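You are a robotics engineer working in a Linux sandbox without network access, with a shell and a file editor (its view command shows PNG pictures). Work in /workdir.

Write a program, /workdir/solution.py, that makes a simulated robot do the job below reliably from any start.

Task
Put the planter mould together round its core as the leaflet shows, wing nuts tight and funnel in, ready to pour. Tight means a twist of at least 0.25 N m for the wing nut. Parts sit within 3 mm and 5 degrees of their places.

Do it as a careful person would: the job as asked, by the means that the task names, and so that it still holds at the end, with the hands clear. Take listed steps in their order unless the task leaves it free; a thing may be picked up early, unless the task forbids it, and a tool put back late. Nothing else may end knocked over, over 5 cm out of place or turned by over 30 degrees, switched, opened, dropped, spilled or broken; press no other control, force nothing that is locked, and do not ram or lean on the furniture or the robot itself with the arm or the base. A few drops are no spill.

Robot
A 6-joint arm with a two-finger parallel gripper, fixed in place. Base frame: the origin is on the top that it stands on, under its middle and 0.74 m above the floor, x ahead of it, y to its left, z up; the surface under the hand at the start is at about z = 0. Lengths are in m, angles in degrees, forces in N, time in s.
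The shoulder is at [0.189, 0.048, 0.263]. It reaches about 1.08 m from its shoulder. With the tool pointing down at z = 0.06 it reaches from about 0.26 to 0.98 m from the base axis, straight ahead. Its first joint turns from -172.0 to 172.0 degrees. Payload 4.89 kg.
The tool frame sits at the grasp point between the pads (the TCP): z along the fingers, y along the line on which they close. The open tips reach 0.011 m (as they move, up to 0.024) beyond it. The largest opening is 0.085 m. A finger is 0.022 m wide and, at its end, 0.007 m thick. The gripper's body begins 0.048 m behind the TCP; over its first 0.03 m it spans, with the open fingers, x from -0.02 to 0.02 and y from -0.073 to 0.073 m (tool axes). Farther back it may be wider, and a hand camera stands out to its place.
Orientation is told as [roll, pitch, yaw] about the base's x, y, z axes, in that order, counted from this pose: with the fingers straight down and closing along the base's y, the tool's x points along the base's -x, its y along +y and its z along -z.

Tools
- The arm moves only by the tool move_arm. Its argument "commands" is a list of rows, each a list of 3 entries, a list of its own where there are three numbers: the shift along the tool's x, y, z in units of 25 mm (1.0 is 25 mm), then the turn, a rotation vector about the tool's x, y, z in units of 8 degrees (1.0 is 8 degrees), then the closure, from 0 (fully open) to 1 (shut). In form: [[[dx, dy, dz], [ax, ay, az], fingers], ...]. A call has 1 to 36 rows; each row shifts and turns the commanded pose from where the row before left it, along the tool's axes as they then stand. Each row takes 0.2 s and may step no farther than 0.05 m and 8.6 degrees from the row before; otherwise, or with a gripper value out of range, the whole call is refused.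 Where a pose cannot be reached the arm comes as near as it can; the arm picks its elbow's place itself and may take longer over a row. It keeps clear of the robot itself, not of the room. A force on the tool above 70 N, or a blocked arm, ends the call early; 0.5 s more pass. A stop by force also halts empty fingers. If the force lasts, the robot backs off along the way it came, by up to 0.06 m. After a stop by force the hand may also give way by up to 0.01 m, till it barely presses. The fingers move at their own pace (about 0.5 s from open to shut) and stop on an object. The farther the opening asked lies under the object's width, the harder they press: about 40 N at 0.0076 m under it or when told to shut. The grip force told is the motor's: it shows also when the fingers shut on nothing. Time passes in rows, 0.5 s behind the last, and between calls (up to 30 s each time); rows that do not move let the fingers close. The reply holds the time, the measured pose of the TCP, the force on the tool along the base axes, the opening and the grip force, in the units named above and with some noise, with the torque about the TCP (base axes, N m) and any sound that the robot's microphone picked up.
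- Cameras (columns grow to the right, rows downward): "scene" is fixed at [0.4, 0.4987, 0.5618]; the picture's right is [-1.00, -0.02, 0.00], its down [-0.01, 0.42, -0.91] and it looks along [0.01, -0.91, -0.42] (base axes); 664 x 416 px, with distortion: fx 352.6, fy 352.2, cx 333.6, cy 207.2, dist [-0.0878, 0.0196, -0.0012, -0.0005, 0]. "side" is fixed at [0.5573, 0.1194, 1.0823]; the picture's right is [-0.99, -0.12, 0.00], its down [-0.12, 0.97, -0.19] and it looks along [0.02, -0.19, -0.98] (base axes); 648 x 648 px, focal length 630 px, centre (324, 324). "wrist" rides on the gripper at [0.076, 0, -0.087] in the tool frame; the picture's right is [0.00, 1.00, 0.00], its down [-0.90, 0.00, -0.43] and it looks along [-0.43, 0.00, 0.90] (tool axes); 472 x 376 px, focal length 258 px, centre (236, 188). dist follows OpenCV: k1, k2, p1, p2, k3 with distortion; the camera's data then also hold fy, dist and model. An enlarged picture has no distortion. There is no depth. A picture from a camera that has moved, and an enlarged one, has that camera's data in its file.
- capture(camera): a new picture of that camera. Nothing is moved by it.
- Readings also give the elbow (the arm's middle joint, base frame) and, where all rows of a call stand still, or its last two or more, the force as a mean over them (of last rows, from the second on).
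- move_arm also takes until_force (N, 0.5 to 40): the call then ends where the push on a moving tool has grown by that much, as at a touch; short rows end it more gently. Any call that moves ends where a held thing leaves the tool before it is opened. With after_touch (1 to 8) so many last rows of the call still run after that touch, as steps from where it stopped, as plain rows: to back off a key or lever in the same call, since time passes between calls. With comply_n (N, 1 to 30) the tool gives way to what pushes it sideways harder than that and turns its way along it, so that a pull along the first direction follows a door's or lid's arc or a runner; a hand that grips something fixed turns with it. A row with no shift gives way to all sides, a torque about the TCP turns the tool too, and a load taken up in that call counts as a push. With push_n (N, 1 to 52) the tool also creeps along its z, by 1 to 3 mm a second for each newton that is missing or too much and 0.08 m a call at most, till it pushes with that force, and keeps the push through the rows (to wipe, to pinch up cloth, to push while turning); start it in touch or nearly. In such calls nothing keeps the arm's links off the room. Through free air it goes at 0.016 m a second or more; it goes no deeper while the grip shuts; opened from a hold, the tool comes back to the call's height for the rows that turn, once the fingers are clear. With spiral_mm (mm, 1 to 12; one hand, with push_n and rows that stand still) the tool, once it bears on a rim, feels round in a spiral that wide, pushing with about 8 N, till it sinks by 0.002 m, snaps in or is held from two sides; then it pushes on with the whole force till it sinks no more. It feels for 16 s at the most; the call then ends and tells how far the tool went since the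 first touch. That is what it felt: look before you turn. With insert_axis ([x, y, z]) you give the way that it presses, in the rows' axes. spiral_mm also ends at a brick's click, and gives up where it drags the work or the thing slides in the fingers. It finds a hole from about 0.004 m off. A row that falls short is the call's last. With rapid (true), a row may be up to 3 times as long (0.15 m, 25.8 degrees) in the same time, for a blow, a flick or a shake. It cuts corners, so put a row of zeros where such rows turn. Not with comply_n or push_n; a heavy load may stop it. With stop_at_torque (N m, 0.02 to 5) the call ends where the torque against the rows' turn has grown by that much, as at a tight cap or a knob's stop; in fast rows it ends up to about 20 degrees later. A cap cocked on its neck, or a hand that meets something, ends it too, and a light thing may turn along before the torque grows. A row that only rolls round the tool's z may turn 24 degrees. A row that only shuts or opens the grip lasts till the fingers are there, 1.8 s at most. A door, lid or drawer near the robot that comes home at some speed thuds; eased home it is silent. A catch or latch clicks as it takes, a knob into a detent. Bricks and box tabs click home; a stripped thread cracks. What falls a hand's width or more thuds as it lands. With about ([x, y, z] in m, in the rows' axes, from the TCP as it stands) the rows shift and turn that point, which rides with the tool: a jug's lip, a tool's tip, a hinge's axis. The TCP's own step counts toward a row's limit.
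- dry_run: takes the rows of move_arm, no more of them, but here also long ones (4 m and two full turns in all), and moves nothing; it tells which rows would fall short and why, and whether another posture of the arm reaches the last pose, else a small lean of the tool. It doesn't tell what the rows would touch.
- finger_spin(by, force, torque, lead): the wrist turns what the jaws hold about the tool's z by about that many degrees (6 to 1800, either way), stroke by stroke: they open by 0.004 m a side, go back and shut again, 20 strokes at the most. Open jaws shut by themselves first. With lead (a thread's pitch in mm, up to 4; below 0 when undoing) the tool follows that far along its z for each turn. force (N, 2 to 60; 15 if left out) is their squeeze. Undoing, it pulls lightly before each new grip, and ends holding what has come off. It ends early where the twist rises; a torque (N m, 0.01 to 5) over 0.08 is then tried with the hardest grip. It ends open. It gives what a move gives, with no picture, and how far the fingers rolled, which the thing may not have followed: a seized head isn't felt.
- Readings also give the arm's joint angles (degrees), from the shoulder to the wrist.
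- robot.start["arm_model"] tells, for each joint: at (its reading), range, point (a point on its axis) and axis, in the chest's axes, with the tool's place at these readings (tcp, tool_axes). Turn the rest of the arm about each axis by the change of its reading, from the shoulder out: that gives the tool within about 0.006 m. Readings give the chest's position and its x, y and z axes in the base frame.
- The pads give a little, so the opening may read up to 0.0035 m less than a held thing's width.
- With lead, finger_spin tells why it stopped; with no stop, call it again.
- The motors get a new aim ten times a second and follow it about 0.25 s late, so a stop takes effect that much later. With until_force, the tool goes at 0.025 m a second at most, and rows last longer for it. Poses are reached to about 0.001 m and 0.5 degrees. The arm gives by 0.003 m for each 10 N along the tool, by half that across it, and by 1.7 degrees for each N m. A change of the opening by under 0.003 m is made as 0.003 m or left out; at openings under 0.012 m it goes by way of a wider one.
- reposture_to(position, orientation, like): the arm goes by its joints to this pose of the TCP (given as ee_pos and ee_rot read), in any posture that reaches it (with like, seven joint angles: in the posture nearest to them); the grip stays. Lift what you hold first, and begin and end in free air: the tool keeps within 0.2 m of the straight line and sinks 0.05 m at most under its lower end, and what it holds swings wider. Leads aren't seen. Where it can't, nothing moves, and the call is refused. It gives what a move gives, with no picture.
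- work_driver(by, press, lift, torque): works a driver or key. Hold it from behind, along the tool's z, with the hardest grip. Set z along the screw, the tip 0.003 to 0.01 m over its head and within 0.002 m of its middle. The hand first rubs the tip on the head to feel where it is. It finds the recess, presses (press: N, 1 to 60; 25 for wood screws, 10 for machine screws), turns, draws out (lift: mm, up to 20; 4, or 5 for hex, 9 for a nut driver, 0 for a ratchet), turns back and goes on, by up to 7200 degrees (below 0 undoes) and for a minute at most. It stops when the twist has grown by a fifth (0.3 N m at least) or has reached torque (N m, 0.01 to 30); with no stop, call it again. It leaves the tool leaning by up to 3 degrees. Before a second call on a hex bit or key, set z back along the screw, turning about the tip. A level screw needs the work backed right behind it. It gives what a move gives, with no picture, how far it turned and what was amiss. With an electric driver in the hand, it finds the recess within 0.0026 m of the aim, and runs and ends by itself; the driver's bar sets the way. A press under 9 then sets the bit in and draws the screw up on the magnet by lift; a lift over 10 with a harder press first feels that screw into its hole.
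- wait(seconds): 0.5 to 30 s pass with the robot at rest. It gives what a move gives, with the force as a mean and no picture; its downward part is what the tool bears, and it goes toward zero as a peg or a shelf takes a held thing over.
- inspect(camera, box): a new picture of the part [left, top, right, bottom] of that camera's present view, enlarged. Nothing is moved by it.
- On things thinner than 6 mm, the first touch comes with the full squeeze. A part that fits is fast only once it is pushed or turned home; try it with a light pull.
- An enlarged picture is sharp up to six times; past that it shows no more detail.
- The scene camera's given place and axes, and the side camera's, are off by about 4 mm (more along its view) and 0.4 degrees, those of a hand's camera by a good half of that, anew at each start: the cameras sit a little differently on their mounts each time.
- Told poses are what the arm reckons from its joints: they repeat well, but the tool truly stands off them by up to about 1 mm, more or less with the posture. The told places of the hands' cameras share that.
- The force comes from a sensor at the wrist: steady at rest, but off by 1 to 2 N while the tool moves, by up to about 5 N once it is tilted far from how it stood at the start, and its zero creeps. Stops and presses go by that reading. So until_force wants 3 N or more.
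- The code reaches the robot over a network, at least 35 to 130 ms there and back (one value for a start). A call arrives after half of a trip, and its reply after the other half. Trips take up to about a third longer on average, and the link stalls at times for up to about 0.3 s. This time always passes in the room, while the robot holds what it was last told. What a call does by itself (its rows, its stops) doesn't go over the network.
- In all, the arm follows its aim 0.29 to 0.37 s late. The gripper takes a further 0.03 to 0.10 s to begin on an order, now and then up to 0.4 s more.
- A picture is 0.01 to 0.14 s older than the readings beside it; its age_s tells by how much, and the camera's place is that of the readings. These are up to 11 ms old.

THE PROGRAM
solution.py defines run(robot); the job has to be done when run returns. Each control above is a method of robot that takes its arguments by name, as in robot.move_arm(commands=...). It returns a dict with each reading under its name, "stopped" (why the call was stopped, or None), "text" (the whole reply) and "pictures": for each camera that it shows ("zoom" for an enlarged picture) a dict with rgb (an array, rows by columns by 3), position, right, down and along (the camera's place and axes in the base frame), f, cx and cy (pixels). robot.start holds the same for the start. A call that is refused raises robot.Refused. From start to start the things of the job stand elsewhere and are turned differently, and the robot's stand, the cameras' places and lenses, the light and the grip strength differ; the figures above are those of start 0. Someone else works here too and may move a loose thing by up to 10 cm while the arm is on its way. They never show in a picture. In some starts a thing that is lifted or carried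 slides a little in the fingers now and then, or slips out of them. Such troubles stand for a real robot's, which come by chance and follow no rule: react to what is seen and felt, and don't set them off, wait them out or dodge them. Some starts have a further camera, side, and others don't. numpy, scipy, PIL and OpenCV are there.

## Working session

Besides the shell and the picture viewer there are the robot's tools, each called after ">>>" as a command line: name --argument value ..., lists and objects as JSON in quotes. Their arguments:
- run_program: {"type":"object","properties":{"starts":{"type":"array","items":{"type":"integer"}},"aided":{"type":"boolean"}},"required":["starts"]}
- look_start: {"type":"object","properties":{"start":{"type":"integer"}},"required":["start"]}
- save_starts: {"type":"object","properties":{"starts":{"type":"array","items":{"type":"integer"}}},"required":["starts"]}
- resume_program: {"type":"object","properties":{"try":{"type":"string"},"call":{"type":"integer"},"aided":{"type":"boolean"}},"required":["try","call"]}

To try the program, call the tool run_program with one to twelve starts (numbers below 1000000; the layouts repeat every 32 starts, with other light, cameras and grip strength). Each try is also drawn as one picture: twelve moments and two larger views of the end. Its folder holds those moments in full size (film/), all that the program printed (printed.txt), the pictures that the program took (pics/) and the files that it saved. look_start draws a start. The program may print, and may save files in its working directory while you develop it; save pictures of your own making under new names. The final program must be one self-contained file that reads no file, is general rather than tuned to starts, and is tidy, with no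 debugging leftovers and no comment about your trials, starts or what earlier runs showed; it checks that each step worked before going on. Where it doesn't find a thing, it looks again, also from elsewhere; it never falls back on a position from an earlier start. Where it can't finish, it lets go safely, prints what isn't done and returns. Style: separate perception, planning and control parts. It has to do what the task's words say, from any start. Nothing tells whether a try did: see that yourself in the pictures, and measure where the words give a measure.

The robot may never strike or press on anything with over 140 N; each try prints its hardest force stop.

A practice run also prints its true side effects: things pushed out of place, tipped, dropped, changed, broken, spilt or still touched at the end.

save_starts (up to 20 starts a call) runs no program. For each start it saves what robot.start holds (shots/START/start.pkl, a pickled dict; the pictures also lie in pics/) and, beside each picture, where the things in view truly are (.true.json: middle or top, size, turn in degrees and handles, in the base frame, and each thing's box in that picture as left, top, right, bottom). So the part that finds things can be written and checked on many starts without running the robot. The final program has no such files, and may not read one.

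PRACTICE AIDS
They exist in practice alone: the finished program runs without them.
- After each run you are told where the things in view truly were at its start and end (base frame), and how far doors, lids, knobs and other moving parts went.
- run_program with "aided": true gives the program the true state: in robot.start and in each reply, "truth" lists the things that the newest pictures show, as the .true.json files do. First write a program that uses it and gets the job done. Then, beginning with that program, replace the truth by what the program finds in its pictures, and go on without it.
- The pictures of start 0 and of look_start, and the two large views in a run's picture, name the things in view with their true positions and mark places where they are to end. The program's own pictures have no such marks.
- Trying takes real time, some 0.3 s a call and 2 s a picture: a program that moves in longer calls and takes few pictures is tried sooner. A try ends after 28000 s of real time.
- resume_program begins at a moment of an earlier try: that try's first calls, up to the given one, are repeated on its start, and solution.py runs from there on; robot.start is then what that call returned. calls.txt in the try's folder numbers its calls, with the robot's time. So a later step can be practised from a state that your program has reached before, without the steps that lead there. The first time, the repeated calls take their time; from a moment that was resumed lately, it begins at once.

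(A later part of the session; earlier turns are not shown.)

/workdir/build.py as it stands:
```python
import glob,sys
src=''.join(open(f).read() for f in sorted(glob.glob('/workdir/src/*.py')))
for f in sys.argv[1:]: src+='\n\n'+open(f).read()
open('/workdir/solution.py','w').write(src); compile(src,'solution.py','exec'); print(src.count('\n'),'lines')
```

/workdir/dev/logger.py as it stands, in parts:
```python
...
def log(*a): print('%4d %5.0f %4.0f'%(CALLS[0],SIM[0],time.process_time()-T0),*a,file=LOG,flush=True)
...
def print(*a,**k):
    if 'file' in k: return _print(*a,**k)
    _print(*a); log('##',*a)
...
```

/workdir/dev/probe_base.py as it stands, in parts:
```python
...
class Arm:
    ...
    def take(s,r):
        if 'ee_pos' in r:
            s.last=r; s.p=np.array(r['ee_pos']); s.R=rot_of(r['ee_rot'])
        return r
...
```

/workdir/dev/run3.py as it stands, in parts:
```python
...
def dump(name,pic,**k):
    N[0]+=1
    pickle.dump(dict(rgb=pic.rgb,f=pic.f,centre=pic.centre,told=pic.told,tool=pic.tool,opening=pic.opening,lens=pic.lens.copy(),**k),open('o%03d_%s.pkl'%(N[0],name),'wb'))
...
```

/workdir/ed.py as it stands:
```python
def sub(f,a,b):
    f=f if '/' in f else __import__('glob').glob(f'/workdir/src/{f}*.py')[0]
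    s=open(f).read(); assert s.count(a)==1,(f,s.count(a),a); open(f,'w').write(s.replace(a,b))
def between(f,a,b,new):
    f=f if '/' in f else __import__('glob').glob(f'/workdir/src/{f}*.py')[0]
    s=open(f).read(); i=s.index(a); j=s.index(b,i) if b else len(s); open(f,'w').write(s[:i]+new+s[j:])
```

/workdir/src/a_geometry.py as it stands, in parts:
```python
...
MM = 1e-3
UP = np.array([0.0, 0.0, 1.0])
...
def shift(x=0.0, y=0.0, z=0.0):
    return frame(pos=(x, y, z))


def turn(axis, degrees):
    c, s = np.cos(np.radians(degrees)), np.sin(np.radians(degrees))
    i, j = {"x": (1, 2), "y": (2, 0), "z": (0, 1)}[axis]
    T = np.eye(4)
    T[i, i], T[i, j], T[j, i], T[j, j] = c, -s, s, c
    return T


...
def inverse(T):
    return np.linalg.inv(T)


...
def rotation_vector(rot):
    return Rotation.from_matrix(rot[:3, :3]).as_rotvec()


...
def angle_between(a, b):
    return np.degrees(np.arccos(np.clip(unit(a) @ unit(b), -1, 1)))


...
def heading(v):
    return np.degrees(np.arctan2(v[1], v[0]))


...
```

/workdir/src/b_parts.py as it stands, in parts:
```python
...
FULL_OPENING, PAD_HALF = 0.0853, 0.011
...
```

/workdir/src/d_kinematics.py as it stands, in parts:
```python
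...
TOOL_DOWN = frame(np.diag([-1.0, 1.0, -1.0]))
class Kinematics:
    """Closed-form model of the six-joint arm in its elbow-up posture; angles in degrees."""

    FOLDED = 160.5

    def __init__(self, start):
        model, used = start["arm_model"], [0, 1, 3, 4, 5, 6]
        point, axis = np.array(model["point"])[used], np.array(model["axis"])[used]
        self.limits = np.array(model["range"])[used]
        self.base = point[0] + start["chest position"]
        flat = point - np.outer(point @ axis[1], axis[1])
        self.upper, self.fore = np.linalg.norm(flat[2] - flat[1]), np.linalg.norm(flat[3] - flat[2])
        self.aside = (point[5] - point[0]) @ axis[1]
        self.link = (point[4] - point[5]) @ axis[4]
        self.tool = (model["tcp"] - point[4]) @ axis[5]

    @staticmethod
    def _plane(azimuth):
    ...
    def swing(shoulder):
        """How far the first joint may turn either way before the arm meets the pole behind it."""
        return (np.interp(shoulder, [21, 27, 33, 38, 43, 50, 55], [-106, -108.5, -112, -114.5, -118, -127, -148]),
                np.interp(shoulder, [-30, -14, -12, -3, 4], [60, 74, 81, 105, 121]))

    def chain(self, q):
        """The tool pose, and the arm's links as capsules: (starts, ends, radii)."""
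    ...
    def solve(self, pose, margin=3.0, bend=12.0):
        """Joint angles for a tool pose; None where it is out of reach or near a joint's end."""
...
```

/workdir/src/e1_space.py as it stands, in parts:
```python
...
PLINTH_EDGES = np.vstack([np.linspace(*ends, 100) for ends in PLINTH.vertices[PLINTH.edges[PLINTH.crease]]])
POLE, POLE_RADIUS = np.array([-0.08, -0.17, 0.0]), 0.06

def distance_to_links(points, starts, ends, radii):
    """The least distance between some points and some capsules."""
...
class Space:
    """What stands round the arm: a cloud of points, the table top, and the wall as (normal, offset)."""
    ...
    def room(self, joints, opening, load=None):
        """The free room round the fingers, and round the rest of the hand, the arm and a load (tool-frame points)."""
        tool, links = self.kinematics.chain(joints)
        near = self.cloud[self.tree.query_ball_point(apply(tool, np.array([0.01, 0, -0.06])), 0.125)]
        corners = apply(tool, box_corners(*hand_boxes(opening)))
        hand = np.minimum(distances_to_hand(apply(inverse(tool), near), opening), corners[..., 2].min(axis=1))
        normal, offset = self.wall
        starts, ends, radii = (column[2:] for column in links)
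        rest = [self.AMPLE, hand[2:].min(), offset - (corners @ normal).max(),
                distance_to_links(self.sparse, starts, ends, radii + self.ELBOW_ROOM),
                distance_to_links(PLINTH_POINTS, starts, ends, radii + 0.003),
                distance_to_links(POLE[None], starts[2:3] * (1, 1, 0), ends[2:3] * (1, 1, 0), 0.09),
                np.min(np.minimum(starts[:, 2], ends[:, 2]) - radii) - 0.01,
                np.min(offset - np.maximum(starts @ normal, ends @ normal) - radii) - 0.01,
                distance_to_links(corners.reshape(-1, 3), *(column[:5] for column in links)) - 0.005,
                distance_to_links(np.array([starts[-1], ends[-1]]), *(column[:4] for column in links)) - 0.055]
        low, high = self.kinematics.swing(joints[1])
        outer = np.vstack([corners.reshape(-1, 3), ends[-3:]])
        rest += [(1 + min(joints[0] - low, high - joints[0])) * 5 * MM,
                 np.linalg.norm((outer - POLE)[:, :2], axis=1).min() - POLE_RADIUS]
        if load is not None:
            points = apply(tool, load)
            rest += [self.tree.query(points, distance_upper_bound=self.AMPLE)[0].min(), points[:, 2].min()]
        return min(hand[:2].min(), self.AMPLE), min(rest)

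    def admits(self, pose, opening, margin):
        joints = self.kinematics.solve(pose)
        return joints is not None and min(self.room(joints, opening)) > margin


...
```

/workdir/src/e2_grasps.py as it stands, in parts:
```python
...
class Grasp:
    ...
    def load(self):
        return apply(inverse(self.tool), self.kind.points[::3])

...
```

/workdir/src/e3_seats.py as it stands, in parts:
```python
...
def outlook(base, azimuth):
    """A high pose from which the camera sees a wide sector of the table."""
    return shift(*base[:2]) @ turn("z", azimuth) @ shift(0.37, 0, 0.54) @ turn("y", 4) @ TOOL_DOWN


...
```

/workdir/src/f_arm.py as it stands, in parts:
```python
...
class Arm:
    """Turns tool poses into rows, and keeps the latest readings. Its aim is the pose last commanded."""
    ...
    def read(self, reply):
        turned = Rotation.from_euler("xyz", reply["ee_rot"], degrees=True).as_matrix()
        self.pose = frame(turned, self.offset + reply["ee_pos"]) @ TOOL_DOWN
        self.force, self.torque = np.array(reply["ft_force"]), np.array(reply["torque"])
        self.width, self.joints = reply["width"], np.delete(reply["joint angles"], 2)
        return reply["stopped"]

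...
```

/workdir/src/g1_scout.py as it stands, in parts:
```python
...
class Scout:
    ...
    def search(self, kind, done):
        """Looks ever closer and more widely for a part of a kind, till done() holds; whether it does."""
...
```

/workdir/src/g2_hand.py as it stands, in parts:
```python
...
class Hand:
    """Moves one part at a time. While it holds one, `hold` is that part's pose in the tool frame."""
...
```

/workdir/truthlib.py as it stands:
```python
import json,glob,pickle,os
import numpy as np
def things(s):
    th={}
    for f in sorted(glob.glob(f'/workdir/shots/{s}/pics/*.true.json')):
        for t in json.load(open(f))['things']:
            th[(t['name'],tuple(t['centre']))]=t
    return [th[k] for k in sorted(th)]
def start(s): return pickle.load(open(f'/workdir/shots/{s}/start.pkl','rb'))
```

View /workdir/runs/026_start1036/film.png

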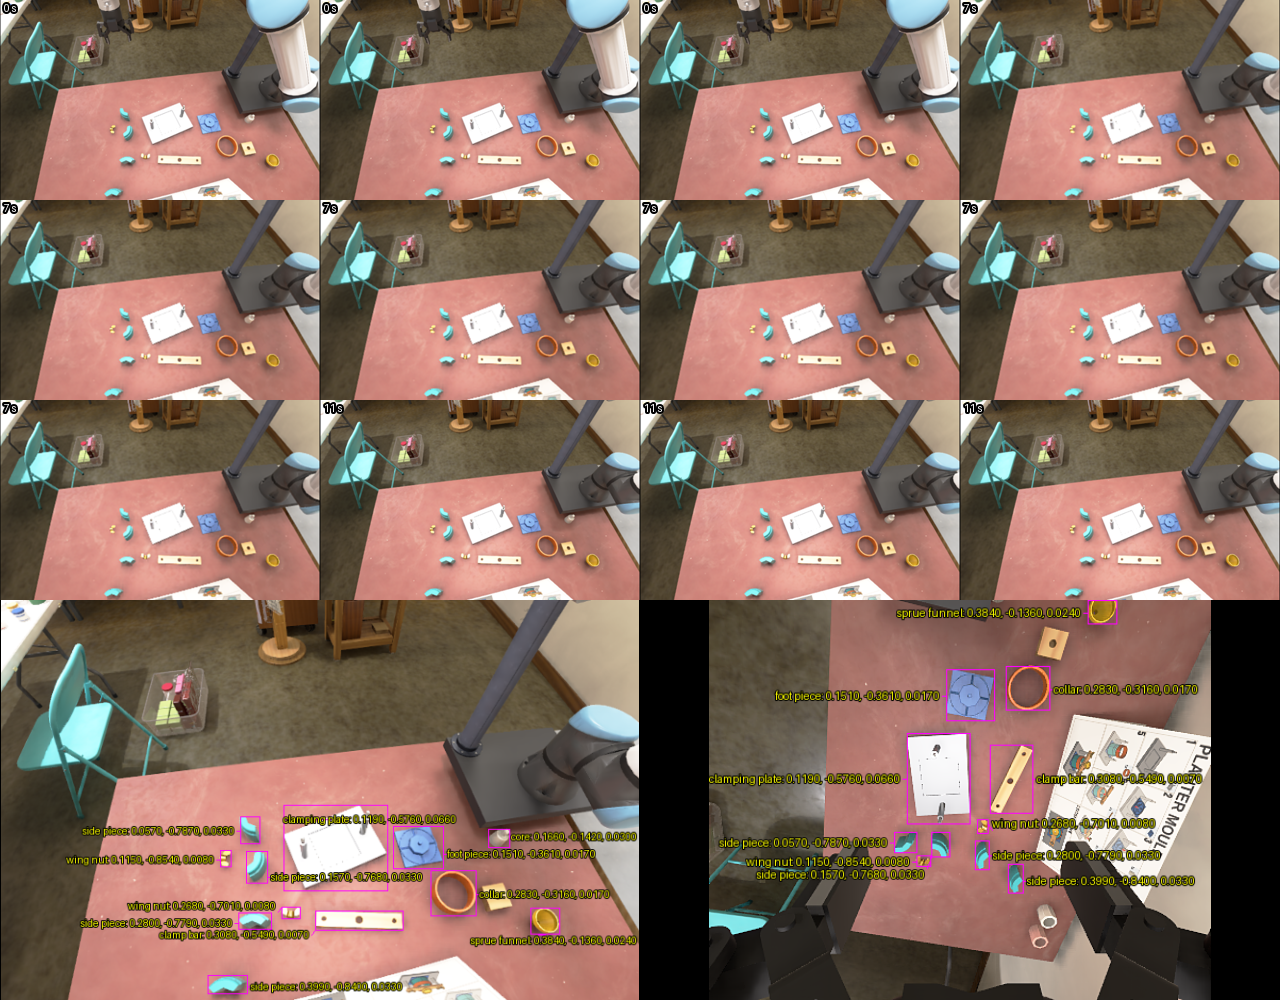

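```bash
cd /workdir; cat dev/probe_dry.py; cat > t_1036.py <<'E'
exec(open('dev/load.py').read())
K=Kinematics(start(12))
for f in sorted(glob.glob('runs/026_start1036/stop*.pkl'))[:1]:
    d=pickle.load(open(f,'rb'))
    for p in d['poses']:
        q=K.solve(p,0,0); _,(s,e,r)=K.chain(q); print((p[:3,3]*1e3).round(),q.round(),'wrist',(e[4]*1e3).round(),(e[5]*1e3).round(),(e[6]*1e3).round())
print(K.base,K.limits)
E
python3 t_1036.py; grep -h "fell short" runs/02[0-6]_*/log.txt | wc -l;  grep -H "TEXT out of reach" runs/02[0-6]_*/log.txt | cut -c1-260 | head
```

```text
import pickle,re
def run(robot):
    arm=Arm(robot); K=Kinematics(robot.start); q0=K.solve(arm.pose); out=[]
    def P(az,r,z,roll=0,tilt=0,side=0): return shift(*K.base[:2])@turn('z',az)@shift(r,0,z)@turn('y',tilt)@turn('x',side)@TOOL_DOWN@turn('z',roll)
    def first_short(qs):
        mid=K.solve(P(qs[0][0]+15-np.sign(qs[0][0])*25,0.5,0.3))
        pre=[q0+(mid-q0)*k/4 for k in range(1,5)]+[np.r_[mid[0],qs[0][1:]]]
        r=robot.dry_run(commands=arm.rows([K.chain(q)[0] for q in pre+qs])).get('would fall short')
        return None if not r else int(re.search(r'\(row (\d+)',r)[1])-6
    for r in np.arange(0.3,0.93,0.05):
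        for z,tilt,side in ((0.03,0,0),(0.14,0,0),(0.28,0,0),(0.03,40,0),(0.03,-40,0),(0.03,0,45),(0.03,0,-45)):
          for sign in ((-1,1) if tilt==side==0 else (-1,)):
            q=K.solve(P(0,r,z,0,tilt,side),0,0)
            if q is None: continue
            A=sign*np.arange(70 if sign>0 else 90,160,3.); k=first_short([np.r_[a,q[1:]] for a in A])
            if k is None or k<1: out.append((r,z,tilt,side,q,None)); continue
            B=A[k-1]+sign*np.arange(0,3.3,0.25); j=first_short([np.r_[a,q[1:]] for a in B])
            out.append((r,z,tilt,side,q,None if j is None or j<1 else B[j-1]))
    pickle.dump(out,open('dry.pkl','wb')); print(len(out))
[ 162. -485.  717.] [-93.  20.  19.  36.  91. -15.] wrist [  37. -394.  965.] [ 171. -402.  965.] [ 165. -502.  958.]
[ 158. -478.  709.] [-94.  16.  27.  39.  91. -16.] wrist [  34. -386.  957.] [ 168. -395.  957.] [ 161. -494.  950.]
[ 152. -464.  692.] [-95.  11.  38.  45.  91. -17.] wrist [  30. -370.  941.] [ 164. -381.  941.] [ 156. -480.  934.]
[ 146. -443.  664.] [-96.   4.  51.  51.  91. -18.] wrist [  26. -347.  912.] [ 160. -360.  912.] [ 150. -459.  905.]
[ 142. -417.  626.] [-96.  -3.  65.  58.  91. -19.] wrist [  24. -319.  874.] [ 157. -334.  874.] [ 145. -433.  868.]
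[ 139. -393.  589.] [-97.  -9.  76.  63.  91. -19.] wrist [  23. -293.  837.] [ 155. -310.  837.] [ 143. -409.  831.]
[ 138. -375.  561.] [-98. -13.  83.  67.  91. -20.] wrist [  22. -274.  809.] [ 155. -292.  809.] [ 142. -391.  802.]
[ 138. -362.  540.] [-98. -15.  88.  69.  91. -20.] wrist [  23. -261.  788.] [ 155. -280.  788.] [ 141. -378.  781.]
[ 0.06 -0.    0.26] [[-170.  170.]
 [ -95.  112.]
 [   2.  164.]
 [ -66.  273.]
 [-170.  170.]
 [-175.  175.]]
43
runs/020_start4/log.txt:  86   119   30    TEXT out of reach, approached as far as the arm can: row 4 (row 4: the arm would meet the robot's body; short by 0.005 m and 0.0 degrees) q [-83.  -2. 155. 144. 102. -52.] want [ 172. -213.   92.]
runs/020_start4/log.txt:  87   120   30    TEXT out of reach, approached as far as the arm can: row 1 (row 1: the arm would meet the robot's body; short by 0.018 m and 0.0 degrees) q [-83.  -2. 155. 144. 102. -52.] want [ 172. -213.  217.]
runs/020_start5/log.txt: 163   247   35    TEXT out of reach, approached as far as the arm can: row 3 (row 3: the arm would meet the robot's body; short by 0.006 m and 0.0 degrees) q [-132.   48.  121.  196.   35.  122.] want [ -72. -608.  100.]
runs/020_start5/log.txt: 164   249   36    TEXT out of reach, approached as far as the arm can: row 1 (row 1: the arm would meet the robot's body; short by 0.011 m and 0.0 degrees) q [-132.   48.  121.  196.   35.  122.] want [ -84. -587.  114.]
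runs/020_start5/log.txt: 165   252   38    TEXT out of reach, approached as far as the arm can: row 1 (row 1: the arm would meet the robot's body; short by 0.011 m and 0.0 degrees) q [-132.   48.  121.  196.   35.  122.] want [ -84. -587.  115.]
runs/020_start5/log.txt: 166   254   39    TEXT out of reach, approached as far as the arm can: row 1 (row 1: the arm would meet the robot's body; short by 0.011 m and 0.0 degrees) q [-132.   48.  121.  196.   35.  122.] want [ -85. -587.  115.]
runs/020_start5/log.txt: 167   256   40    TEXT out of reach, approached as far as the arm can: row 1 (row 1: the arm would meet the robot's body; short by 0.011 m and 0.0 degrees) q [-132.   48.  121.  196.   35.  122.] want [ -85. -586.  115.]
runs/020_start5/log.txt: 168   258   41    TEXT out of reach, approached as far as the arm can: row 1 (row 1: the arm would meet the robot's body; short by 0.011 m and 0.0 degrees) q [-132.   48.  121.  196.   35.  122.] want [ -85. -586.  115.]
runs/020_start5/log.txt: 169   260   42    TEXT out of reach, approached as far as the arm can: row 1 (row 1: the arm would meet the robot's body; short by 0.011 m and 0.0 degrees) q [-132.   48.  121.  196.   35.  122.] want [ -84. -587.  114.]
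runs/020_start5/log.txt: 170   262   43    TEXT out of reach, approached as far as the arm can: row 1 (row 1: the arm would meet the robot's body; short by 0.011 m and 0.0 degrees) q [-132.   48.  121.  196.   35.  122.] want [ -84. -587.  114.]
```

```bash
cd /workdir; cat > dev/probe_dry2.py <<'E'
import pickle,re
def run(robot):
    arm=Arm(robot); K=Kinematics(robot.start); q0=K.solve(arm.pose); out=[]
    def rows(poses):
        way=[arm.aim]+poses; steps=[inverse(a)@b for a,b in zip(way,way[1:])]
        return [[(s[:3,3]/0.025).tolist(),(np.degrees(rotation_vector(s))/8).tolist(),0.0] for s in steps]
    def P(az,r,z,roll=0,tilt=0,side=0): return shift(*K.base[:2])@turn('z',az)@shift(r,0,z)@turn('y',tilt)@turn('x',side)@TOOL_DOWN@turn('z',roll)
    def first_short(qs):
        mid=K.solve(P(0,0.5,0.3)); mid[0]=np.sign(qs[0][0])*45
        pre=[q0+(mid-q0)*k/4 for k in range(1,5)]+[np.r_[mid[0],qs[0][1:]]]
        try: r=robot.dry_run(commands=rows([K.chain(q)[0] for q in pre+qs])).get('would fall short')
        except robot.Refused as e: return -9
        return None if not r else int(re.search(r'\(row (\d+)',r)[1])-6
    for r in np.arange(0.28,0.8,0.07):
        for z in (0.3,0.38,0.46,0.54,0.62,0.7,0.78):
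         for tilt,side in ((0,0),(35,0),(-35,0)):
          for sign in ((-1,1) if tilt==side==0 else (-1,)):
            q=K.solve(P(0,r,z,0,tilt,side),0,0)
            if q is None: continue
            A=sign*np.arange(60,150,3.); k=first_short([np.r_[a,q[1:]] for a in A])
            if k is None or k<1: out.append((r,z,tilt,sign,q,None,k)); continue
            B=A[k-1]+sign*np.arange(0,3.3,0.5); j=first_short([np.r_[a,q[1:]] for a in B])
            out.append((r,z,tilt,sign,q,None if j is None or j<1 else B[j-1],k))
    pickle.dump(out,open('dry.pkl','wb')); print(len(out))
E
python3 build.py dev/probe_dry2.py
```

```text
2409 lines
```

>>> run_program --starts '[0]' --aided true

```text
start 0: the program ran to its end; ended at 33 s after 320 calls; force stops 0; side effects: none; picture: runs/027_start0/film.png
truly, at the start (base frame, m): clamping plate middle [0.614, -0.204, 0.066], turned 82.0 degrees; foot piece middle [0.791, -0.193, 0.017], turned -179.0 degrees; core middle [0.866, -0.092, 0.03], turned -7.0 degrees; side piece middle [0.342, -0.252, 0.033], turned 16.0 degrees; side piece middle [0.211, -0.025, 0.033], turned 162.0 degrees; side piece middle [0.448, -0.378, 0.033], turned 126.0 degrees; side piece middle [0.426, 0.017, 0.033], turned 2.0 degrees; collar middle [0.789, -0.344, 0.017], turned -177.0 degrees; clamp bar middle [0.218, -0.342, 0.007], turned 57.0 degrees; sprue funnel middle [0.911, -0.227, 0.024], turned 151.0 degrees; wing nut middle [0.484, -0.116, 0.008], turned -96.0 degrees; wing nut middle [0.429, -0.289, 0.008], turned -22.0 degrees; leaflet middle [0.554, -0.532, 0.133], turned -178.0 degrees; plaster planter middle [0.13, -0.55, 0.026], turned 180.0 degrees
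truly, at the end (base frame, m): clamping plate middle [0.614, -0.204, 0.066], turned 82.0 degrees; foot piece middle [0.791, -0.193, 0.017], turned -179.0 degrees; core middle [0.866, -0.092, 0.03], turned -7.0 degrees; side piece middle [0.342, -0.252, 0.033], turned 16.0 degrees; side piece middle [0.211, -0.025, 0.033], turned 162.0 degrees; side piece middle [0.448, -0.378, 0.033], turned 126.0 degrees; side piece middle [0.426, 0.017, 0.033], turned 2.0 degrees; collar middle [0.789, -0.344, 0.017], turned -177.0 degrees; clamp bar middle [0.218, -0.342, 0.007], turned 57.0 degrees; sprue funnel middle [0.911, -0.227, 0.024], turned 151.0 degrees; wing nut middle [0.484, -0.116, 0.008], turned -96.0 degrees; wing nut middle [0.429, -0.289, 0.008], turned -22.0 degrees; leaflet middle [0.554, -0.532, 0.133], turned -178.0 degrees; plaster planter middle [0.13, -0.55, 0.026], turned 180.0 degrees
168
```

```bash
cd /workdir; cat > t_dry.py <<'E'
exec(open('dev/load.py').read())
K=Kinematics(start(0)); D=pickle.load(open('runs/027_start0/dry.pkl','rb'))
for r,z,tilt,sign,q,lim,k in D:
    lo,hi=K.swing(q[1]); m=lo if sign<0 else hi
    if lim is None:
        if k is not None: print('%.2f %.2f %d %d'%(r,z,tilt,sign),q[1:4].round(),'none',k)
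        continue
    if (lim-m)*sign<-0.7:
        _,(s,e,rad)=K.chain(np.r_[lim,q[1:]])
        print('%.2f %.2f %d %d'%(r,z,tilt,sign),q[1:4].round(),'lim',lim,'model %.0f'%m,'elbow',(s[4]*1e3).round(),'wrist',(e[4]*1e3).round(),(s[5]*1e3).round())
E
python3 t_dry.py
```

```text
0.28 0.30 0 1 [-34. 135. 101.] none -1
0.28 0.38 0 1 [-35. 124.  88.] none -1
0.28 0.46 0 1 [-34. 111.  77.] none -1
0.28 0.54 0 1 [-30.  98.  67.] none -1
0.28 0.62 0 -1 [-25.  82.  57.] lim -93.5 model -106 elbow [ 71. 182. 647.] wrist [  51. -145.  862.] [  31. -144.  862.]
0.28 0.62 0 1 [-25.  82.  57.] none -1
0.28 0.62 35 -1 [-4. 66. 28.] lim -93.5 model -106 elbow [ 62.  31. 687.] wrist [  41. -313.  874.] [  21. -312.  874.]
0.28 0.70 0 -1 [-18.  64.  45.] none 13
0.28 0.70 0 1 [-18.  64.  45.] none -1
0.28 0.70 35 -1 [ 3. 44. 14.] lim -98.5 model -106 elbow [ 56. -26. 687.] wrist [  14. -310.  954.] [  -6. -307.  954.]
0.35 0.30 0 1 [-21. 128. 108.] none -1
0.35 0.38 0 1 [-23. 118.  95.] none -1
0.35 0.46 0 1 [-23. 106.  83.] none -1
0.35 0.54 0 1 [-21.  93.  72.] none -1
0.35 0.62 0 -1 [-16.  77.  61.] lim -91.5 model -106 elbow [ 63. 119. 671.] wrist [  54. -223.  862.] [  34. -223.  862.]
0.35 0.62 0 1 [-16.  77.  61.] none 0
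0.35 0.62 -35 -1 [-40. 102.  91.] none 26
0.35 0.70 0 -1 [-9. 58. 48.] lim -94.0 model -106 elbow [ 65.  70. 682.] wrist [  45. -223.  942.] [  25. -221.  942.]
0.35 0.70 35 -1 [16. 28. 10.] none 17
0.35 0.78 0 -1 [ 3. 29. 31.] lim -104.5 model -106 elbow [ 55. -18. 688.] wrist [   4. -216. 1022.] [ -15. -211. 1022.]
0.35 0.78 0 1 [ 3. 29. 31.] none 21
0.35 0.78 -35 -1 [-27.  69.  71.] none 28
0.42 0.30 0 -1 [ -9. 120. 111.] none 16
0.42 0.62 0 -1 [-7. 70. 63.] lim -92.0 model -106 elbow [ 62.  52. 685.] wrist [  50. -298.  862.] [  30. -297.  862.]
0.42 0.70 0 -1 [-0. 50. 50.] lim -94.5 model -106 elbow [ 60.   1. 688.] wrist [  37. -297.  942.] [  17. -295.  942.]
0.42 0.70 0 1 [-0. 50. 50.] none 19
0.42 0.70 -35 -1 [-25.  85.  92.] lim -94.0 model -106 elbow [ 73. 177. 649.] wrist [  49. -162.  846.] [  29. -160.  846.]
0.42 0.78 0 -1 [18.  7. 25.] lim -97.5 model -106 elbow [  43. -131.  667.] wrist [  21. -295. 1022.] [   1. -293. 1022.]
0.42 0.78 -35 -1 [-18.  67.  80.] lim -92.5 model -106 elbow [ 66. 132. 667.] wrist [  53. -162.  926.] [  33. -161.  926.]
0.49 0.30 0 1 [  1. 111. 112.] none 20
0.49 0.38 0 1 [ -2. 102. 100.] none 17
0.49 0.46 0 1 [-3. 91. 88.] none 17
0.49 0.54 0 1 [-1. 77. 76.] none 18
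0.49 0.62 0 -1 [ 3. 61. 64.] none 18
0.49 0.62 0 1 [ 3. 61. 64.] none 21
0.49 0.70 0 -1 [11. 37. 48.] lim -102.5 model -106 elbow [ 43. -77. 681.] wrist [ -20. -362.  942.] [ -40. -358.  942.]
0.49 0.70 -35 -1 [-15.  79.  97.] lim -92.5 model -106 elbow [ 65. 112. 673.] wrist [  50. -240.  844.] [  30. -239.  844.]
0.49 0.78 -35 -1 [-9. 61. 85.] lim -91.0 model -106 elbow [ 61.  68. 683.] wrist [  56. -240.  924.] [  36. -240.  924.]
0.56 0.30 -35 -1 [  1. 127. 162.] none 18
0.56 0.38 0 1 [ 8. 91. 99.] none 22
0.56 0.46 0 1 [ 7. 80. 87.] none 22
0.56 0.70 -35 -1 [ -6.  72. 100.] lim -97.5 model -106 elbow [ 66.  43. 686.] wrist [  19. -313.  843.] [  -1. -311.  843.]
0.56 0.78 -35 -1 [ 0. 53. 87.] lim -95.5 model -106 elbow [ 60.  -2. 688.] wrist [  30. -314.  923.] [  10. -312.  923.]
0.63 0.30 0 1 [ 20.  88. 108.] none 22
0.63 0.30 35 -1 [42. 52. 59.] none 20
0.63 0.46 35 -1 [50. 12. 28.] none 24
0.63 0.54 0 1 [20. 53. 72.] none 22
0.63 0.70 -35 -1 [  4.  63. 101.] none 19
0.63 0.78 -35 -1 [11. 41. 86.] none 17
0.70 0.38 0 -1 [27. 65. 93.] none 17
0.77 0.46 0 -1 [42. 29. 71.] none 20
```

```bash
cd /workdir; python3 - <<'E'
import re,glob
for f in sorted(glob.glob('runs/026_*/log.txt')):
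    L=open(f).read().split('\n'); nut=False
    for i,l in enumerate(L):
        if 'ADVANCE' in l: nut='wing' in l
        if nut and ' plan width' in l: plan=re.sub(r' +',' ',l[15:]).replace('plan width','').replace('final effort','e')
        if nut and 'fit' in l and 'pick wing' in l:
            pass
        if nut and ('lowered' in l or 'wing nut slipped' in l):
            m=L[i-1]; p=L[i-2] if ' mv' in L[i-2] else ''
            g=lambda m:re.search(r'z[\d.]+',m)[0]+' '+re.search(r'F \[[^]]*\]',m)[0]+' '+re.search(r' w[\d.]+',m)[0] if m else ''
            nx=next(x for x in L[i:] if '  nut ' in x or 'not on its' in x)
            print(f[14:18],plan,'|',re.sub(r' +',' ',g(p)+' > '+g(m)),'STOP' in m,re.sub(r' +',' ',l[15:])[:48],'|',re.sub(r' +',' ',nx[nx.rfind('['):]))
E
```

```text
1026   42 slant 0 tilt 0>0 e 12 | z170.7 F [ 0.4 -0.1 -0.6] w42.0 > z157.4 F [-0.5 0.6 0.6] w42.0 True  lowered 8 [ 0.4 0.3 -0.7 0.2 0.1 0.4] | [ 0.3 -0.2 -0.8 -0.4 0.1 0. ]
1026   42 slant 73 tilt 24>73 e 128 | z156.3 F [ 0.6 -2.5 -3.2] w42.0 > z144.4 F [ 0.5 -3. -1.7] w42.0 True  lowered 8 [ 0.6 0.8 1.1 0. 0.1 -0. ] | [ 0.6 -0.1 -0.3 0.1 -0.3 -0. ]
1028   42 slant 75 tilt 22>75 e 102 | z154.4 F [-3.5 2.4 0.9] w42.1 > z142.1 F [-5.6 5.4 2.6] w42.1 True  lowered 8 [0.3 0.7 1.1 0.3 0. 0.3] | [ 0. 0.2 0.3 -0. 0.2 0. ]
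1028   42 slant 99 tilt 2>99 e 87 | z152.0 F [-4.2 3.1 1.5] w41.8 > z141.9 F [-2.4 4.6 2.6] w41.0 True  lowered 8 [0.9 0.5 2.4 0.3 0.3 0.2] | [ 0.4 0.2 0.1 -0.1 0.1 -0. ]
1029   42 slant 95 tilt 2>95 e 21 | z154.3 F [-0.3 4.3 -3.3] w42.0 > z142.7 F [-0.8 3.4 -1.2] w42.0 True  lowered 8 [ 0.2 -0. 1. 0. -0.1 -0.1] | [-0.2 -0.3 0.6 -0.6 1.1 -0. ]
1029   42 slant 67 tilt 30>67 e 69 | z157.9 F [ 1.9 0.6 -3.6] w41.5 > z145.9 F [-1.5 -6.2 -2.8] w23.2 True  ## Trying again: the wing nut slipped out of th | [ 0.4 -0. 0.1 0.4 -1.1 0. ]
1031   42 slant 85 tilt 12>85 e 24 | z152.8 F [-1.7 -2.4 1.9] w41.2 > z140.9 F [-6.9 1.9 1.4] w18.0 True  ## Trying again: the wing nut slipped out of th | [-0.1 0.4 0.6 -0.5 0. -0. ]
1031   42 slant 0 tilt 0>0 e 9 | z169.7 F [-0.5 -0.7 0.1] w41.8 > z157.5 F [-0.5 -0.5 1.6] w41.8 True  lowered 8 [ 0.1 0.2 0.3 0.2 -0.3 0.3] | [ 0.2 -0. 0. -0.3 0.1 -0. ]
1043   42 slant 100 tilt 4>100 e 20 | z152.2 F [ 0.9 1.5 -2.8] w41.7 > z141.2 F [ 0.4 0.7 -1.8] w41.7 True  lowered 8 [-0.3 -0. 1.6 -0.1 0.3 -0.1] | [-0.3 0.8 0.1 -0.3 0.1 0. ]
1043   42 slant 77 tilt 20>77 e 261 | z155.5 F [-0.1 0.1 -2.2] w42.1 > z144.3 F [ 0.1 0.1 -1. ] w42.1 True  lowered 8 [-1. 0.6 1.4 0.4 0.1 -0. ] | [ 0.5 0.7 0.1 0.1 -0.2 -0. ]
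1050   42 slant 101 tilt 4>101 e 16 | z150.9 F [ 0. 4.4 -3.6] w42.0 > z140.1 F [-0.3 4.2 -2.5] w42.0 True  lowered 8 [ 0.1 -0. 1.7 0.1 0.1 -0. ] | [-0.6 0.2 -0.1 1.4 -1.1 -0. ]
1050   42 slant 74 tilt 22>74 e 137 | z154.4 F [-2.8 1. -1.2] w41.6 > z140.9 F [-3. 0.5 -0.4] w17.5 True  ## Trying again: the wing nut slipped out of th | [-0.5 -0.1 -0.5 -0.1 -0.5 0. ]
1051   42 slant 73 tilt 24>73 e 20 | z155.3 F [1.5 2. 1.7] w42.0 > z145.3 F [1.5 1.7 1.1] w42.0 True  lowered 8 [-0.4 0.7 2.3 0.3 -0.1 0.3] | [-0. 0.4 0.4 0.5 -0.1 0. ]
1051   42 slant 99 tilt 2>99 e 69 | z152.0 F [-1.3 0.7 1.3] w42.0 > z140.8 F [-2. 1. 3.1] w42.0 True  lowered 8 [-0.4 -0.1 1.6 0.1 0.3 0.1] | [ 0.1 0.1 -0.5 0. -0.3 -0. ]
1052   42 slant 85 tilt 12>85 e 19 | z152.5 F [-1.1 0.9 0.1] w41.9 > z142.3 F [-2.6 0.6 0.1] w41.9 True  lowered 8 [ 0.2 -0. 1.8 -0.3 -0. 0. ] | [-1. -0.5 0.3 0.4 0.5 0. ]
1052   42 slant 83 tilt 14>83 e 61 | z152.8 F [-1.4 0. 3.2] w41.9 > z140.2 F [-1.3 1.3 3.9] w41.9 True  lowered 8 [ 0.1 0.2 0.2 -0. -0.2 0.1] | [-0.1 -0.8 -0.4 0.7 0. 0. ]
1053   42 slant 73 tilt 24>73 e 26 | z156.6 F [-2.9 -2.2 1. ] w41.6 > z143.8 F [-4.1 -1.1 2. ] w24.8 True  ## Trying again: the wing nut slipped out of th | [-0.3 -0.4 0.9 0.4 0.7 -0. ]
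1053   42 slant 83 tilt 14>83 e 34 | z154.7 F [ 4.1 0.8 -2.7] w42.0 > z143.0 F [ 4.2 0.9 -1.4] w42.0 True  lowered 8 [ 0. 0.3 0.8 0.1 -0.1 -0.1] | [ 0.2 -0.7 0.9 -0.4 0.2 0. ]
1054   42 slant 86 tilt 10>86 e 27 | z151.7 F [ 0.3 1.2 -3.5] w42.1 > z139.9 F [ 0.4 0.8 -3.6] w42.1 True  lowered 8 [ 1.1 1.2 1.5 0.2 -0.2 0.2] | [-0.6 -0. 0.5 0.5 0.6 0. ]
1054   42 slant 79 tilt 18>79 e 306 | z154.2 F [ 0.3 1. -3.1] w41.6 > z138.6 F [ 0.4 1.3 -1.7] w18.7 True  ## Trying again: the wing nut slipped out of th | [ 0.3 0. -0.1 0.1 -0.5 -0. ]
1055   42 slant 92 tilt 4>92 e 42 | z152.9 F [-2.3 -0.7 1.5] w42.0 > z141.3 F [-2.6 0.4 3.1] w42.0 True  lowered 8 [ 0.1 0.3 1.4 -0.1 -0.1 0.1] | [ 0.1 -0.2 -0.9 0.7 -0.9 -0. ]
1055   42 slant 79 tilt 18>79 e 42 | z153.7 F [-0.6 -0.2 -0.2] w42.0 > z144.2 F [-1.6 -0.5 0.3] w42.0 True  lowered 8 [-0.4 -1. 3.7 -0.1 0.1 -0.2] | [ 0.4 0.1 -0.7 1.1 -0.3 -0. ]
1055   42 slant 79 tilt 18>79 e 42 | z152.9 F [-1.5 -0.7 0.5] w42.0 > z142.4 F [-0.4 -0.7 1.9] w42.0 True  lowered 8 [-0.3 -0.4 2.2 0.1 -0.2 -0.1] | [ 0.4 0.1 -0.7 1.1 -0.3 -0. ]
```

```bash
cd /workdir; cat > t_nutpick.py <<'E'
import sys; R=sys.argv[1:]; sys.argv=sys.argv[:1]
exec(open('dev/load.py').read())
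import re
rows=[]
for r in R:
  for f in sorted(glob.glob('runs/%s_*/log.txt'%r)):
    L=open(f).read().split('\n')
    for i,l in enumerate(L):
        if 'pick wing' in l and 'FAIL' not in l:
            o=re.search(r'o\d\d\d',l)[0]; d=pickle.load(open(f.replace('log.txt',o+'_pick.pkl'),'rb')); P=d['parts'][0][1]; T=d['tool']
            if abs(P[2,2])>0.7: continue
            out='';w='';zs=[]
            for m in L[i+1:i+30]:
                if ' mv ' in m and not out:
                    ww=float(re.search(r' w([\d.]+)',m)[1]); z=float(re.search(r'z([\d.]+)',m)[1])
                    if "force': 4" in m: zs=[z]
                    elif zs and ww>50 and not w: zs.append(z)
                    elif zs and ww<50 and not w: w=ww
                if '##' in m: out=m.split('again:')[-1][:34]; break
                if 'lowered' in m or 'ADVANCE' in m: out='ok'; break
            rows.append((abs(np.degrees(np.arcsin(P[2,0]))),f[5:-8],angle_between(T[:3,2],-UP),angle_between(-T[:3,2],P[:3,2]),zs and zs[-1]-zs[0],w,out))
for r in sorted(rows): print('roll %.0f %s tilt %.0f slant %.0f up %.1f w %s %s'%(r[0],r[1],r[2],r[3],r[4] or 0,r[5],r[6]))
E
python3 t_nutpick.py 021 025 026
```

```text
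roll 0 025_start62 tilt 10 slant 86 up 3.1 w 41.9 ok
roll 0 021_start17 tilt 8 slant 89 up 3.5 w 42.0 ok
roll 0 021_start17 tilt 4 slant 93 up 0.0 w   the wing nut lies otherwise than 
roll 0 021_start16 tilt 14 slant 82 up 3.1 w 41.9 ok
roll 0 026_start1052 tilt 14 slant 82 up 2.9 w 41.9 ok
roll 0 026_start1028 tilt 22 slant 74 up 3.0 w 42.1 ok
roll 0 021_start24 tilt 6 slant 90 up 2.9 w 42.0 ok
roll 0 021_start20 tilt 30 slant 67 up 2.9 w 42.1 ok
roll 0 026_start1055 tilt 18 slant 79 up 3.0 w 42.0 ok
roll 0 026_start1029 tilt 2 slant 95 up 2.8 w 42.0 ok
roll 0 021_start17 tilt 4 slant 93 up 2.9 w 43.2 ok
roll 0 021_start19 tilt 20 slant 76 up 3.1 w 42.0 ok
roll 0 021_start20 tilt 18 slant 79 up 3.1 w 42.1 ok
roll 0 025_start33 tilt 8 slant 88 up 2.8 w 42.2  the wing nut slipped out of the f
roll 0 021_start14 tilt 2 slant 99 up 2.7 w 41.9 ok
roll 0 025_start51 tilt 18 slant 78 up 2.6 w 41.9  the wing nut slipped out of the f
roll 0 026_start1043 tilt 20 slant 76 up 3.3 w 42.1 ok
roll 0 025_start36 tilt 22 slant 74 up 3.1 w 41.9 ok
roll 0 021_start25 tilt 22 slant 74 up 3.1 w 42.0 ok
roll 0 021_start25 tilt 12 slant 85 up 3.1 w 42.0 ok
roll 0 021_start15 tilt 8 slant 89 up 3.0 w 42.1 ok
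roll 0 026_start1026 tilt 24 slant 73 up 3.1 w 42.0 ok
roll 0 021_start21 tilt 28 slant 69 up 2.8 w 42.0 ok
roll 0 021_start15 tilt 26 slant 71 up 2.9 w 42.1 ok
roll 0 026_start1054 tilt 10 slant 86 up 3.0 w 42.1 ok
roll 0 021_start23 tilt 26 slant 71 up 3.3 w 42.0  the wing nut has slid too far in 
roll 0 021_start14 tilt 10 slant 87 up 2.9 w 41.9 ok
roll 0 021_start18 tilt 12 slant 85 up 3.0 w 42.0 ok
roll 0 025_start38 tilt 14 slant 83 up 3.1 w 42.0 ok
roll 0 026_start1053 tilt 14 slant 83 up 3.0 w 42.0 ok
roll 1 026_start1051 tilt 24 slant 73 up 3.2 w 42.0 ok
roll 1 021_start21 tilt 14 slant 83 up 2.9 w 42.0 ok
roll 1 026_start1031 tilt 30 slant 66 up 3.1 w 41.8  stopped on the way: stopped in ro
roll 1 025_start57 tilt 20 slant 76 up 0.0 w   the wing nut lies otherwise than 
roll 1 025_start58 tilt 6 slant 102 up 3.0 w 41.9  the wing nut slipped out of the f
roll 1 026_start1051 tilt 2 slant 98 up 2.9 w 42.0 ok
roll 1 026_start1052 tilt 12 slant 84 up 3.0 w 41.9 ok
roll 1 025_start57 tilt 14 slant 83 up 3.0 w 41.9  the wing nut slipped out of the f
roll 1 021_start20 tilt 10 slant 87 up 0.0 w   the wing nut lies otherwise than 
roll 1 021_start24 tilt 6 slant 103 up 3.4 w 42.0 ok
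roll 1 026_start1050 tilt 4 slant 101 up 3.0 w 42.0 ok
roll 1 025_start58 tilt 22 slant 118 up 3.1 w 41.9 ok
roll 1 026_start1050 tilt 18 slant 114 up 2.8 w 42.0 ok
roll 2 025_start57 tilt 4 slant 100 up 3.3 w 41.9  the wing nut slipped out of the f
roll 3 021_start23 tilt 0 slant 97 up 2.8 w 43.1 ok
roll 4 025_start63 tilt 24 slant 72 up 2.7 w 42.0 ok
roll 8 026_start1029 tilt 4 slant 100 up 2.6 w 42.0  no free way.
roll 14 025_start34 tilt 24 slant 73 up 3.2 w 41.6  the wing nut slipped out of the f
roll 14 021_start16 tilt 26 slant 71 up 2.9 w 41.6  the wing nut slipped out of the f
roll 14 025_start33 tilt 28 slant 68 up 2.7 w 41.4 ok
roll 14 026_start1031 tilt 22 slant 75 up 3.1 w 41.5  stopped on the way: stopped in ro
roll 14 025_start34 tilt 30 slant 67 up 2.5 w 41.6 ok
roll 14 021_start18 tilt 12 slant 85 up 3.5 w 41.6 ok
roll 14 026_start1026 tilt 28 slant 68 up 2.4 w 41.6  stopped on the way: stopped in ro
roll 14 025_start36 tilt 10 slant 87 up 3.4 w 40.9  the fingers did not close on the 
roll 14 025_start63 tilt 14 slant 83 up 3.1 w 41.6  the wing nut slipped out of the f
roll 14 025_start34 tilt 24 slant 72 up 3.2 w 41.6  the wing nut slipped out of the f
roll 14 025_start44 tilt 4 slant 93 up 3.1 w 42.0 ok
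roll 15 025_start63 tilt 12 slant 84 up 2.9 w 36.0  the fingers did not close on the 
roll 15 026_start1054 tilt 18 slant 79 up 3.1 w 41.6  the wing nut slipped out of the f
roll 15 026_start1050 tilt 22 slant 75 up 2.7 w 42.0  the wing nut slipped out of the f
roll 15 025_start58 tilt 24 slant 73 up 2.9 w 41.6  the wing nut slipped out of the f
roll 15 025_start57 tilt 26 slant 70 up 3.0 w 41.6 ok
roll 15 026_start1043 tilt 4 slant 101 up 2.8 w 41.7 ok
roll 15 026_start1028 tilt 2 slant 99 up 3.1 w 41.8 ok
roll 15 021_start19 tilt 4 slant 101 up 3.0 w 41.5 ok
roll 15 026_start1031 tilt 12 slant 85 up 3.4 w 41.5  the wing nut slipped out of the f
roll 15 025_start51 tilt 2 slant 99 up 3.5 w 41.6 ok
roll 15 026_start1028 tilt 8 slant 89 up 4.0 w 34.9  the fingers did not close on the 
roll 15 025_start60 tilt 14 slant 83 up 3.0 w 42.0 ok
roll 15 025_start63 tilt 10 slant 87 up 2.9 w 40.0  the fingers did not close on the 
roll 15 026_start1055 tilt 12 slant 84 up 3.0 w 42.0  stopped on the way: stopped in ro
roll 15 025_start34 tilt 10 slant 88 up 2.8 w 36.0  the fingers did not close on the 
roll 15 026_start1026 tilt 10 slant 87 up 3.0 w 45.2  the fingers did not close on the 
roll 15 026_start1029 tilt 18 slant 80 up 2.9 w 41.2  the fingers did not close on the 
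roll 15 025_start36 tilt 10 slant 87 up 3.2 w 41.6 ok
roll 15 025_start60 tilt 10 slant 87 up 3.2 w 40.0  the wing nut slipped out of the f
roll 16 025_start44 tilt 14 slant 84 up 3.1 w 42.0  the wing nut slipped out of the f
roll 16 025_start33 tilt 10 slant 87 up 3.0 w 42.2  stopped on the way: stopped in ro
roll 16 025_start36 tilt 10 slant 87 up 3.3 w 40.9  the fingers did not close on the 
roll 16 025_start36 tilt 10 slant 87 up 3.1 w 40.0  the fingers did not close on the 
roll 16 026_start1053 tilt 6 slant 91 up 2.8 w 36.0  the fingers did not close on the 
roll 16 025_start63 tilt 10 slant 87 up 3.2 w 41.2  the wing nut slipped out of the f
roll 16 026_start1029 tilt 30 slant 65 up 2.3 w 41.5  the wing nut slipped out of the f
roll 17 026_start1053 tilt 24 slant 72 up 3.2 w 41.6  the wing nut slipped out of the f
roll 17 026_start1055 tilt 4 slant 93 up 3.2 w 46.0 ok
roll 17 021_start23 tilt 4 slant 101 up 2.8 w 42.0 ok
```

```bash
cd /workdir
python3 - <<'E'
from ed import *
sub('d_',"""        self.tool = (model["tcp"] - point[4]) @ axis[5]
""","""        self.tool = (model["tcp"] - point[4]) @ axis[5]
        self.barred = []
""")
sub('d_','''"""Closed-form model of the six-joint arm in its elbow-up posture; angles in degrees."""''','''"""Closed-form model of the six-joint arm in its elbow-up posture; angles in degrees.

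    Barred are the postures that the arm has declined to take.
    """''')
sub('e1',"POLE, POLE_RADIUS = np.array([-0.08, -0.17, 0.0]), 0.06","POLE, POLE_RADIUS, POLE_HEAD = np.array([-0.08, -0.17, 0.0]), 0.06, 0.815")
sub('e1',"distance_to_links(POLE[None], starts[2:3] * (1, 1, 0), ends[2:3] * (1, 1, 0), 0.09),","distance_to_links(POLE[None], starts[1:3] * (1, 1, 0), ends[1:3] * (1, 1, 0), np.array([0.098, 0.09])),")
sub('e1',"""        rest += [(1 + min(joints[0] - low, high - joints[0])) * 5 * MM,
""","""        rest += [(1 + min(joints[0] - low, high - joints[0])) * 5 * MM,
                 max(POLE_HEAD - ends[2, 2], (joints[0] + 90) * 5 * MM),
                 *((np.linalg.norm((joints - posture)[:5]) - 5) * 5 * MM for posture in self.kinematics.barred),
""")
E
cat > t_dry.py <<'E'
exec(open('dev/load.py').read())
K=Kinematics(start(0)); sp=Space(K,[],(np.array([1.,0,0]),5.))
D=[(r,z,t,q,(lim+sign*0.5) if lim is not None else (sign*45 if k==-1 else sign*(60+3*k) if k is not None and k>=0 else None)) for r,z,t,sign,q,lim,k in pickle.load(open('runs/027_start0/dry.pkl','rb'))]
for f in glob.glob('runs/0*/dry.pkl'):
    if '027' not in f:
        try: D+=[(r,z,t,q,lim+np.sign(lim)*0.25) for r,z,t,s,q,lim in pickle.load(open(f,'rb')) if lim is not None]
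        except Exception as e: print(f,e)
R=[]
for r,z,t,q,bad in D:
    if bad is None: continue
    room=min(sp.room(np.r_[bad,q[1:]],0.05)); R.append(room)
    if room>0.003: print('%.2f %.2f %d'%(r,z,t),q[1:4].round(),'bad q1',bad,'room %.0f'%(room*1e3))
print(len(R),np.percentile(R,[10,50,90]))
print([a for a in range(-150,151,10) if sp.admits(outlook(K.base,a),FULL_OPENING,0.01)])
E
python3 t_dry.py; grep -B8 -A3 "no free way" runs/026_start1029/log.txt | sed -E 's/ +/ /g; s/\| .*//' | cut -c1-160
```

```text
runs/009_start0/dry.pkl not enough values to unpack (expected 6, got 4)
249 [-0.05 -0.02 -0.01]
[-80, -70, -60, -50, -40, -30, -20, -10, 0, 10, 20, 30, 40, 50, 60, 70]
 408 617 77 mv 5 {'until_force': 8} z25.3 off [ 0.6 -1.2 -0.2 -0.1 -0.2 -0.3] F [-0.1 -0.2 -0.2] Tz 0.02 w56.8 q6 -45 
 409 619 77 mv 7 {'until_force': 4} z21.7 off [ 0.8 -1.2 -0.1 -0.1 -0.3 -0.2] F [0.8 0.1 0.6] Tz 0.02 w51.9 q6 -45 STOP stopped in row 6: the force on the tool 
 410 620 77 mv 1 z23.6 off [ 0.8 -0.9 -1.4 -0.1 -0.3 -0.2] F [ 0.4 -0.4 -0.8] Tz 0.00 w56.3 q6 -45 
 411 620 77 mv 1 z25.5 off [ 0.9 -0.8 -0.9 -0.1 -0.3 -0.2] F [-0.3 -0.3 -0.9] Tz 0.00 w56.3 q6 -45 
 412 621 77 mv 1 z24.3 off [ 1. -0.6 -1.6 -0.1 -0.3 -0.2] F [-0.3 -0.6 -0.4] Tz -0.01 w56.0 q6 -45 
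 413 623 77 mv 1 z24.3 off [ 1. -0.6 -1.6 -0.1 -0.3 -0.2] F [-0.4 -0.5 -0.1] Tz 0.00 w42.0 q6 -45 
 414 625 77 mv 1 z24.3 off [ 1. -0.6 -1.6 -0.1 -0.3 -0.2] F [-0.6 -0.4 0. ] Tz 0.00 w42.0 q6 -45 
 415 626 77 NO ROUTE [ 417. -637. 51.] [ 255. -422. 152.] None
 415 626 77 ## Trying again: no free way.
 416 627 77 mv 1 z66.5 off [ 0. -0.1 0.6 -0.1 0. 0.2] F [ 0.4 0.1 -0.4] Tz 0.03 w42.0 q6 -45 
 417 630 77 mv 11 {'until_force': 5} z24.3 off [ 0.2 0. 0.4 -0.1 0.2 0.2] F [-0.7 0.5 0. ] Tz 0.02 w42.0 q6 -45 
 418 631 77 mv 1 z24.2 off [ 0.2 0. 0.3 -0.1 0.2 0.2] F [-0.5 0.3 0.8] Tz 0.02 w55.7 q6 -45 
```

```bash
cd /workdir; cat > t_out.py <<'E'
import glob,sys
for f in sorted(glob.glob(sys.argv[1]+'/*.py')): exec(open(f).read())
from truthlib import *
K=Kinematics(start(0)); sp=Space(K,[],(np.array([1.,0,0]),5.))
print([(a,int(1e3*min(sp.room(K.solve(outlook(K.base,a)),FULL_OPENING)))) for a in list(range(-100,-65,5))+list(range(55,125,5))])
if len(sys.argv)>2:
  for s in range(32):
    az=[heading(np.array(t['centre'])-K.base) for t in things(s) if t['name'] in('foot piece','core','side piece','collar','clamp bar','wing nut','sprue funnel')]
    if max(az)>60 or min(az)<-85: print(s,int(min(az)),int(max(az)),end=' | ')
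E
python3 t_out.py snap/src_026; python3 t_out.py src 1
```

```text
[(-100, -66), (-95, -41), (-90, -17), (-85, 0), (-80, 17), (-75, 30), (-70, 30), (55, 27), (60, 22), (65, 19), (70, 18), (75, 19), (80, 21), (85, 25), (90, 20), (95, -4), (100, -29), (105, -54), (110, -79), (115, -104), (120, -129)]
[(-100, -66), (-95, -41), (-90, -17), (-85, 0), (-80, 17), (-75, 26), (-70, 26), (55, 19), (60, 14), (65, 11), (70, 10), (75, 10), (80, 7), (85, 4), (90, -1), (95, -8), (100, -29), (105, -54), (110, -79), (115, -104), (120, -129)]
2 -91 -16 | 4 -92 -23 | 6 -95 -26 | 7 -86 -26 | 12 -90 -22 | 16 58 110 | 23 -92 -15 | 25 -92 -26 | 26 -94 -33 | 28 8 81 | 30 -88 -25 | 
```

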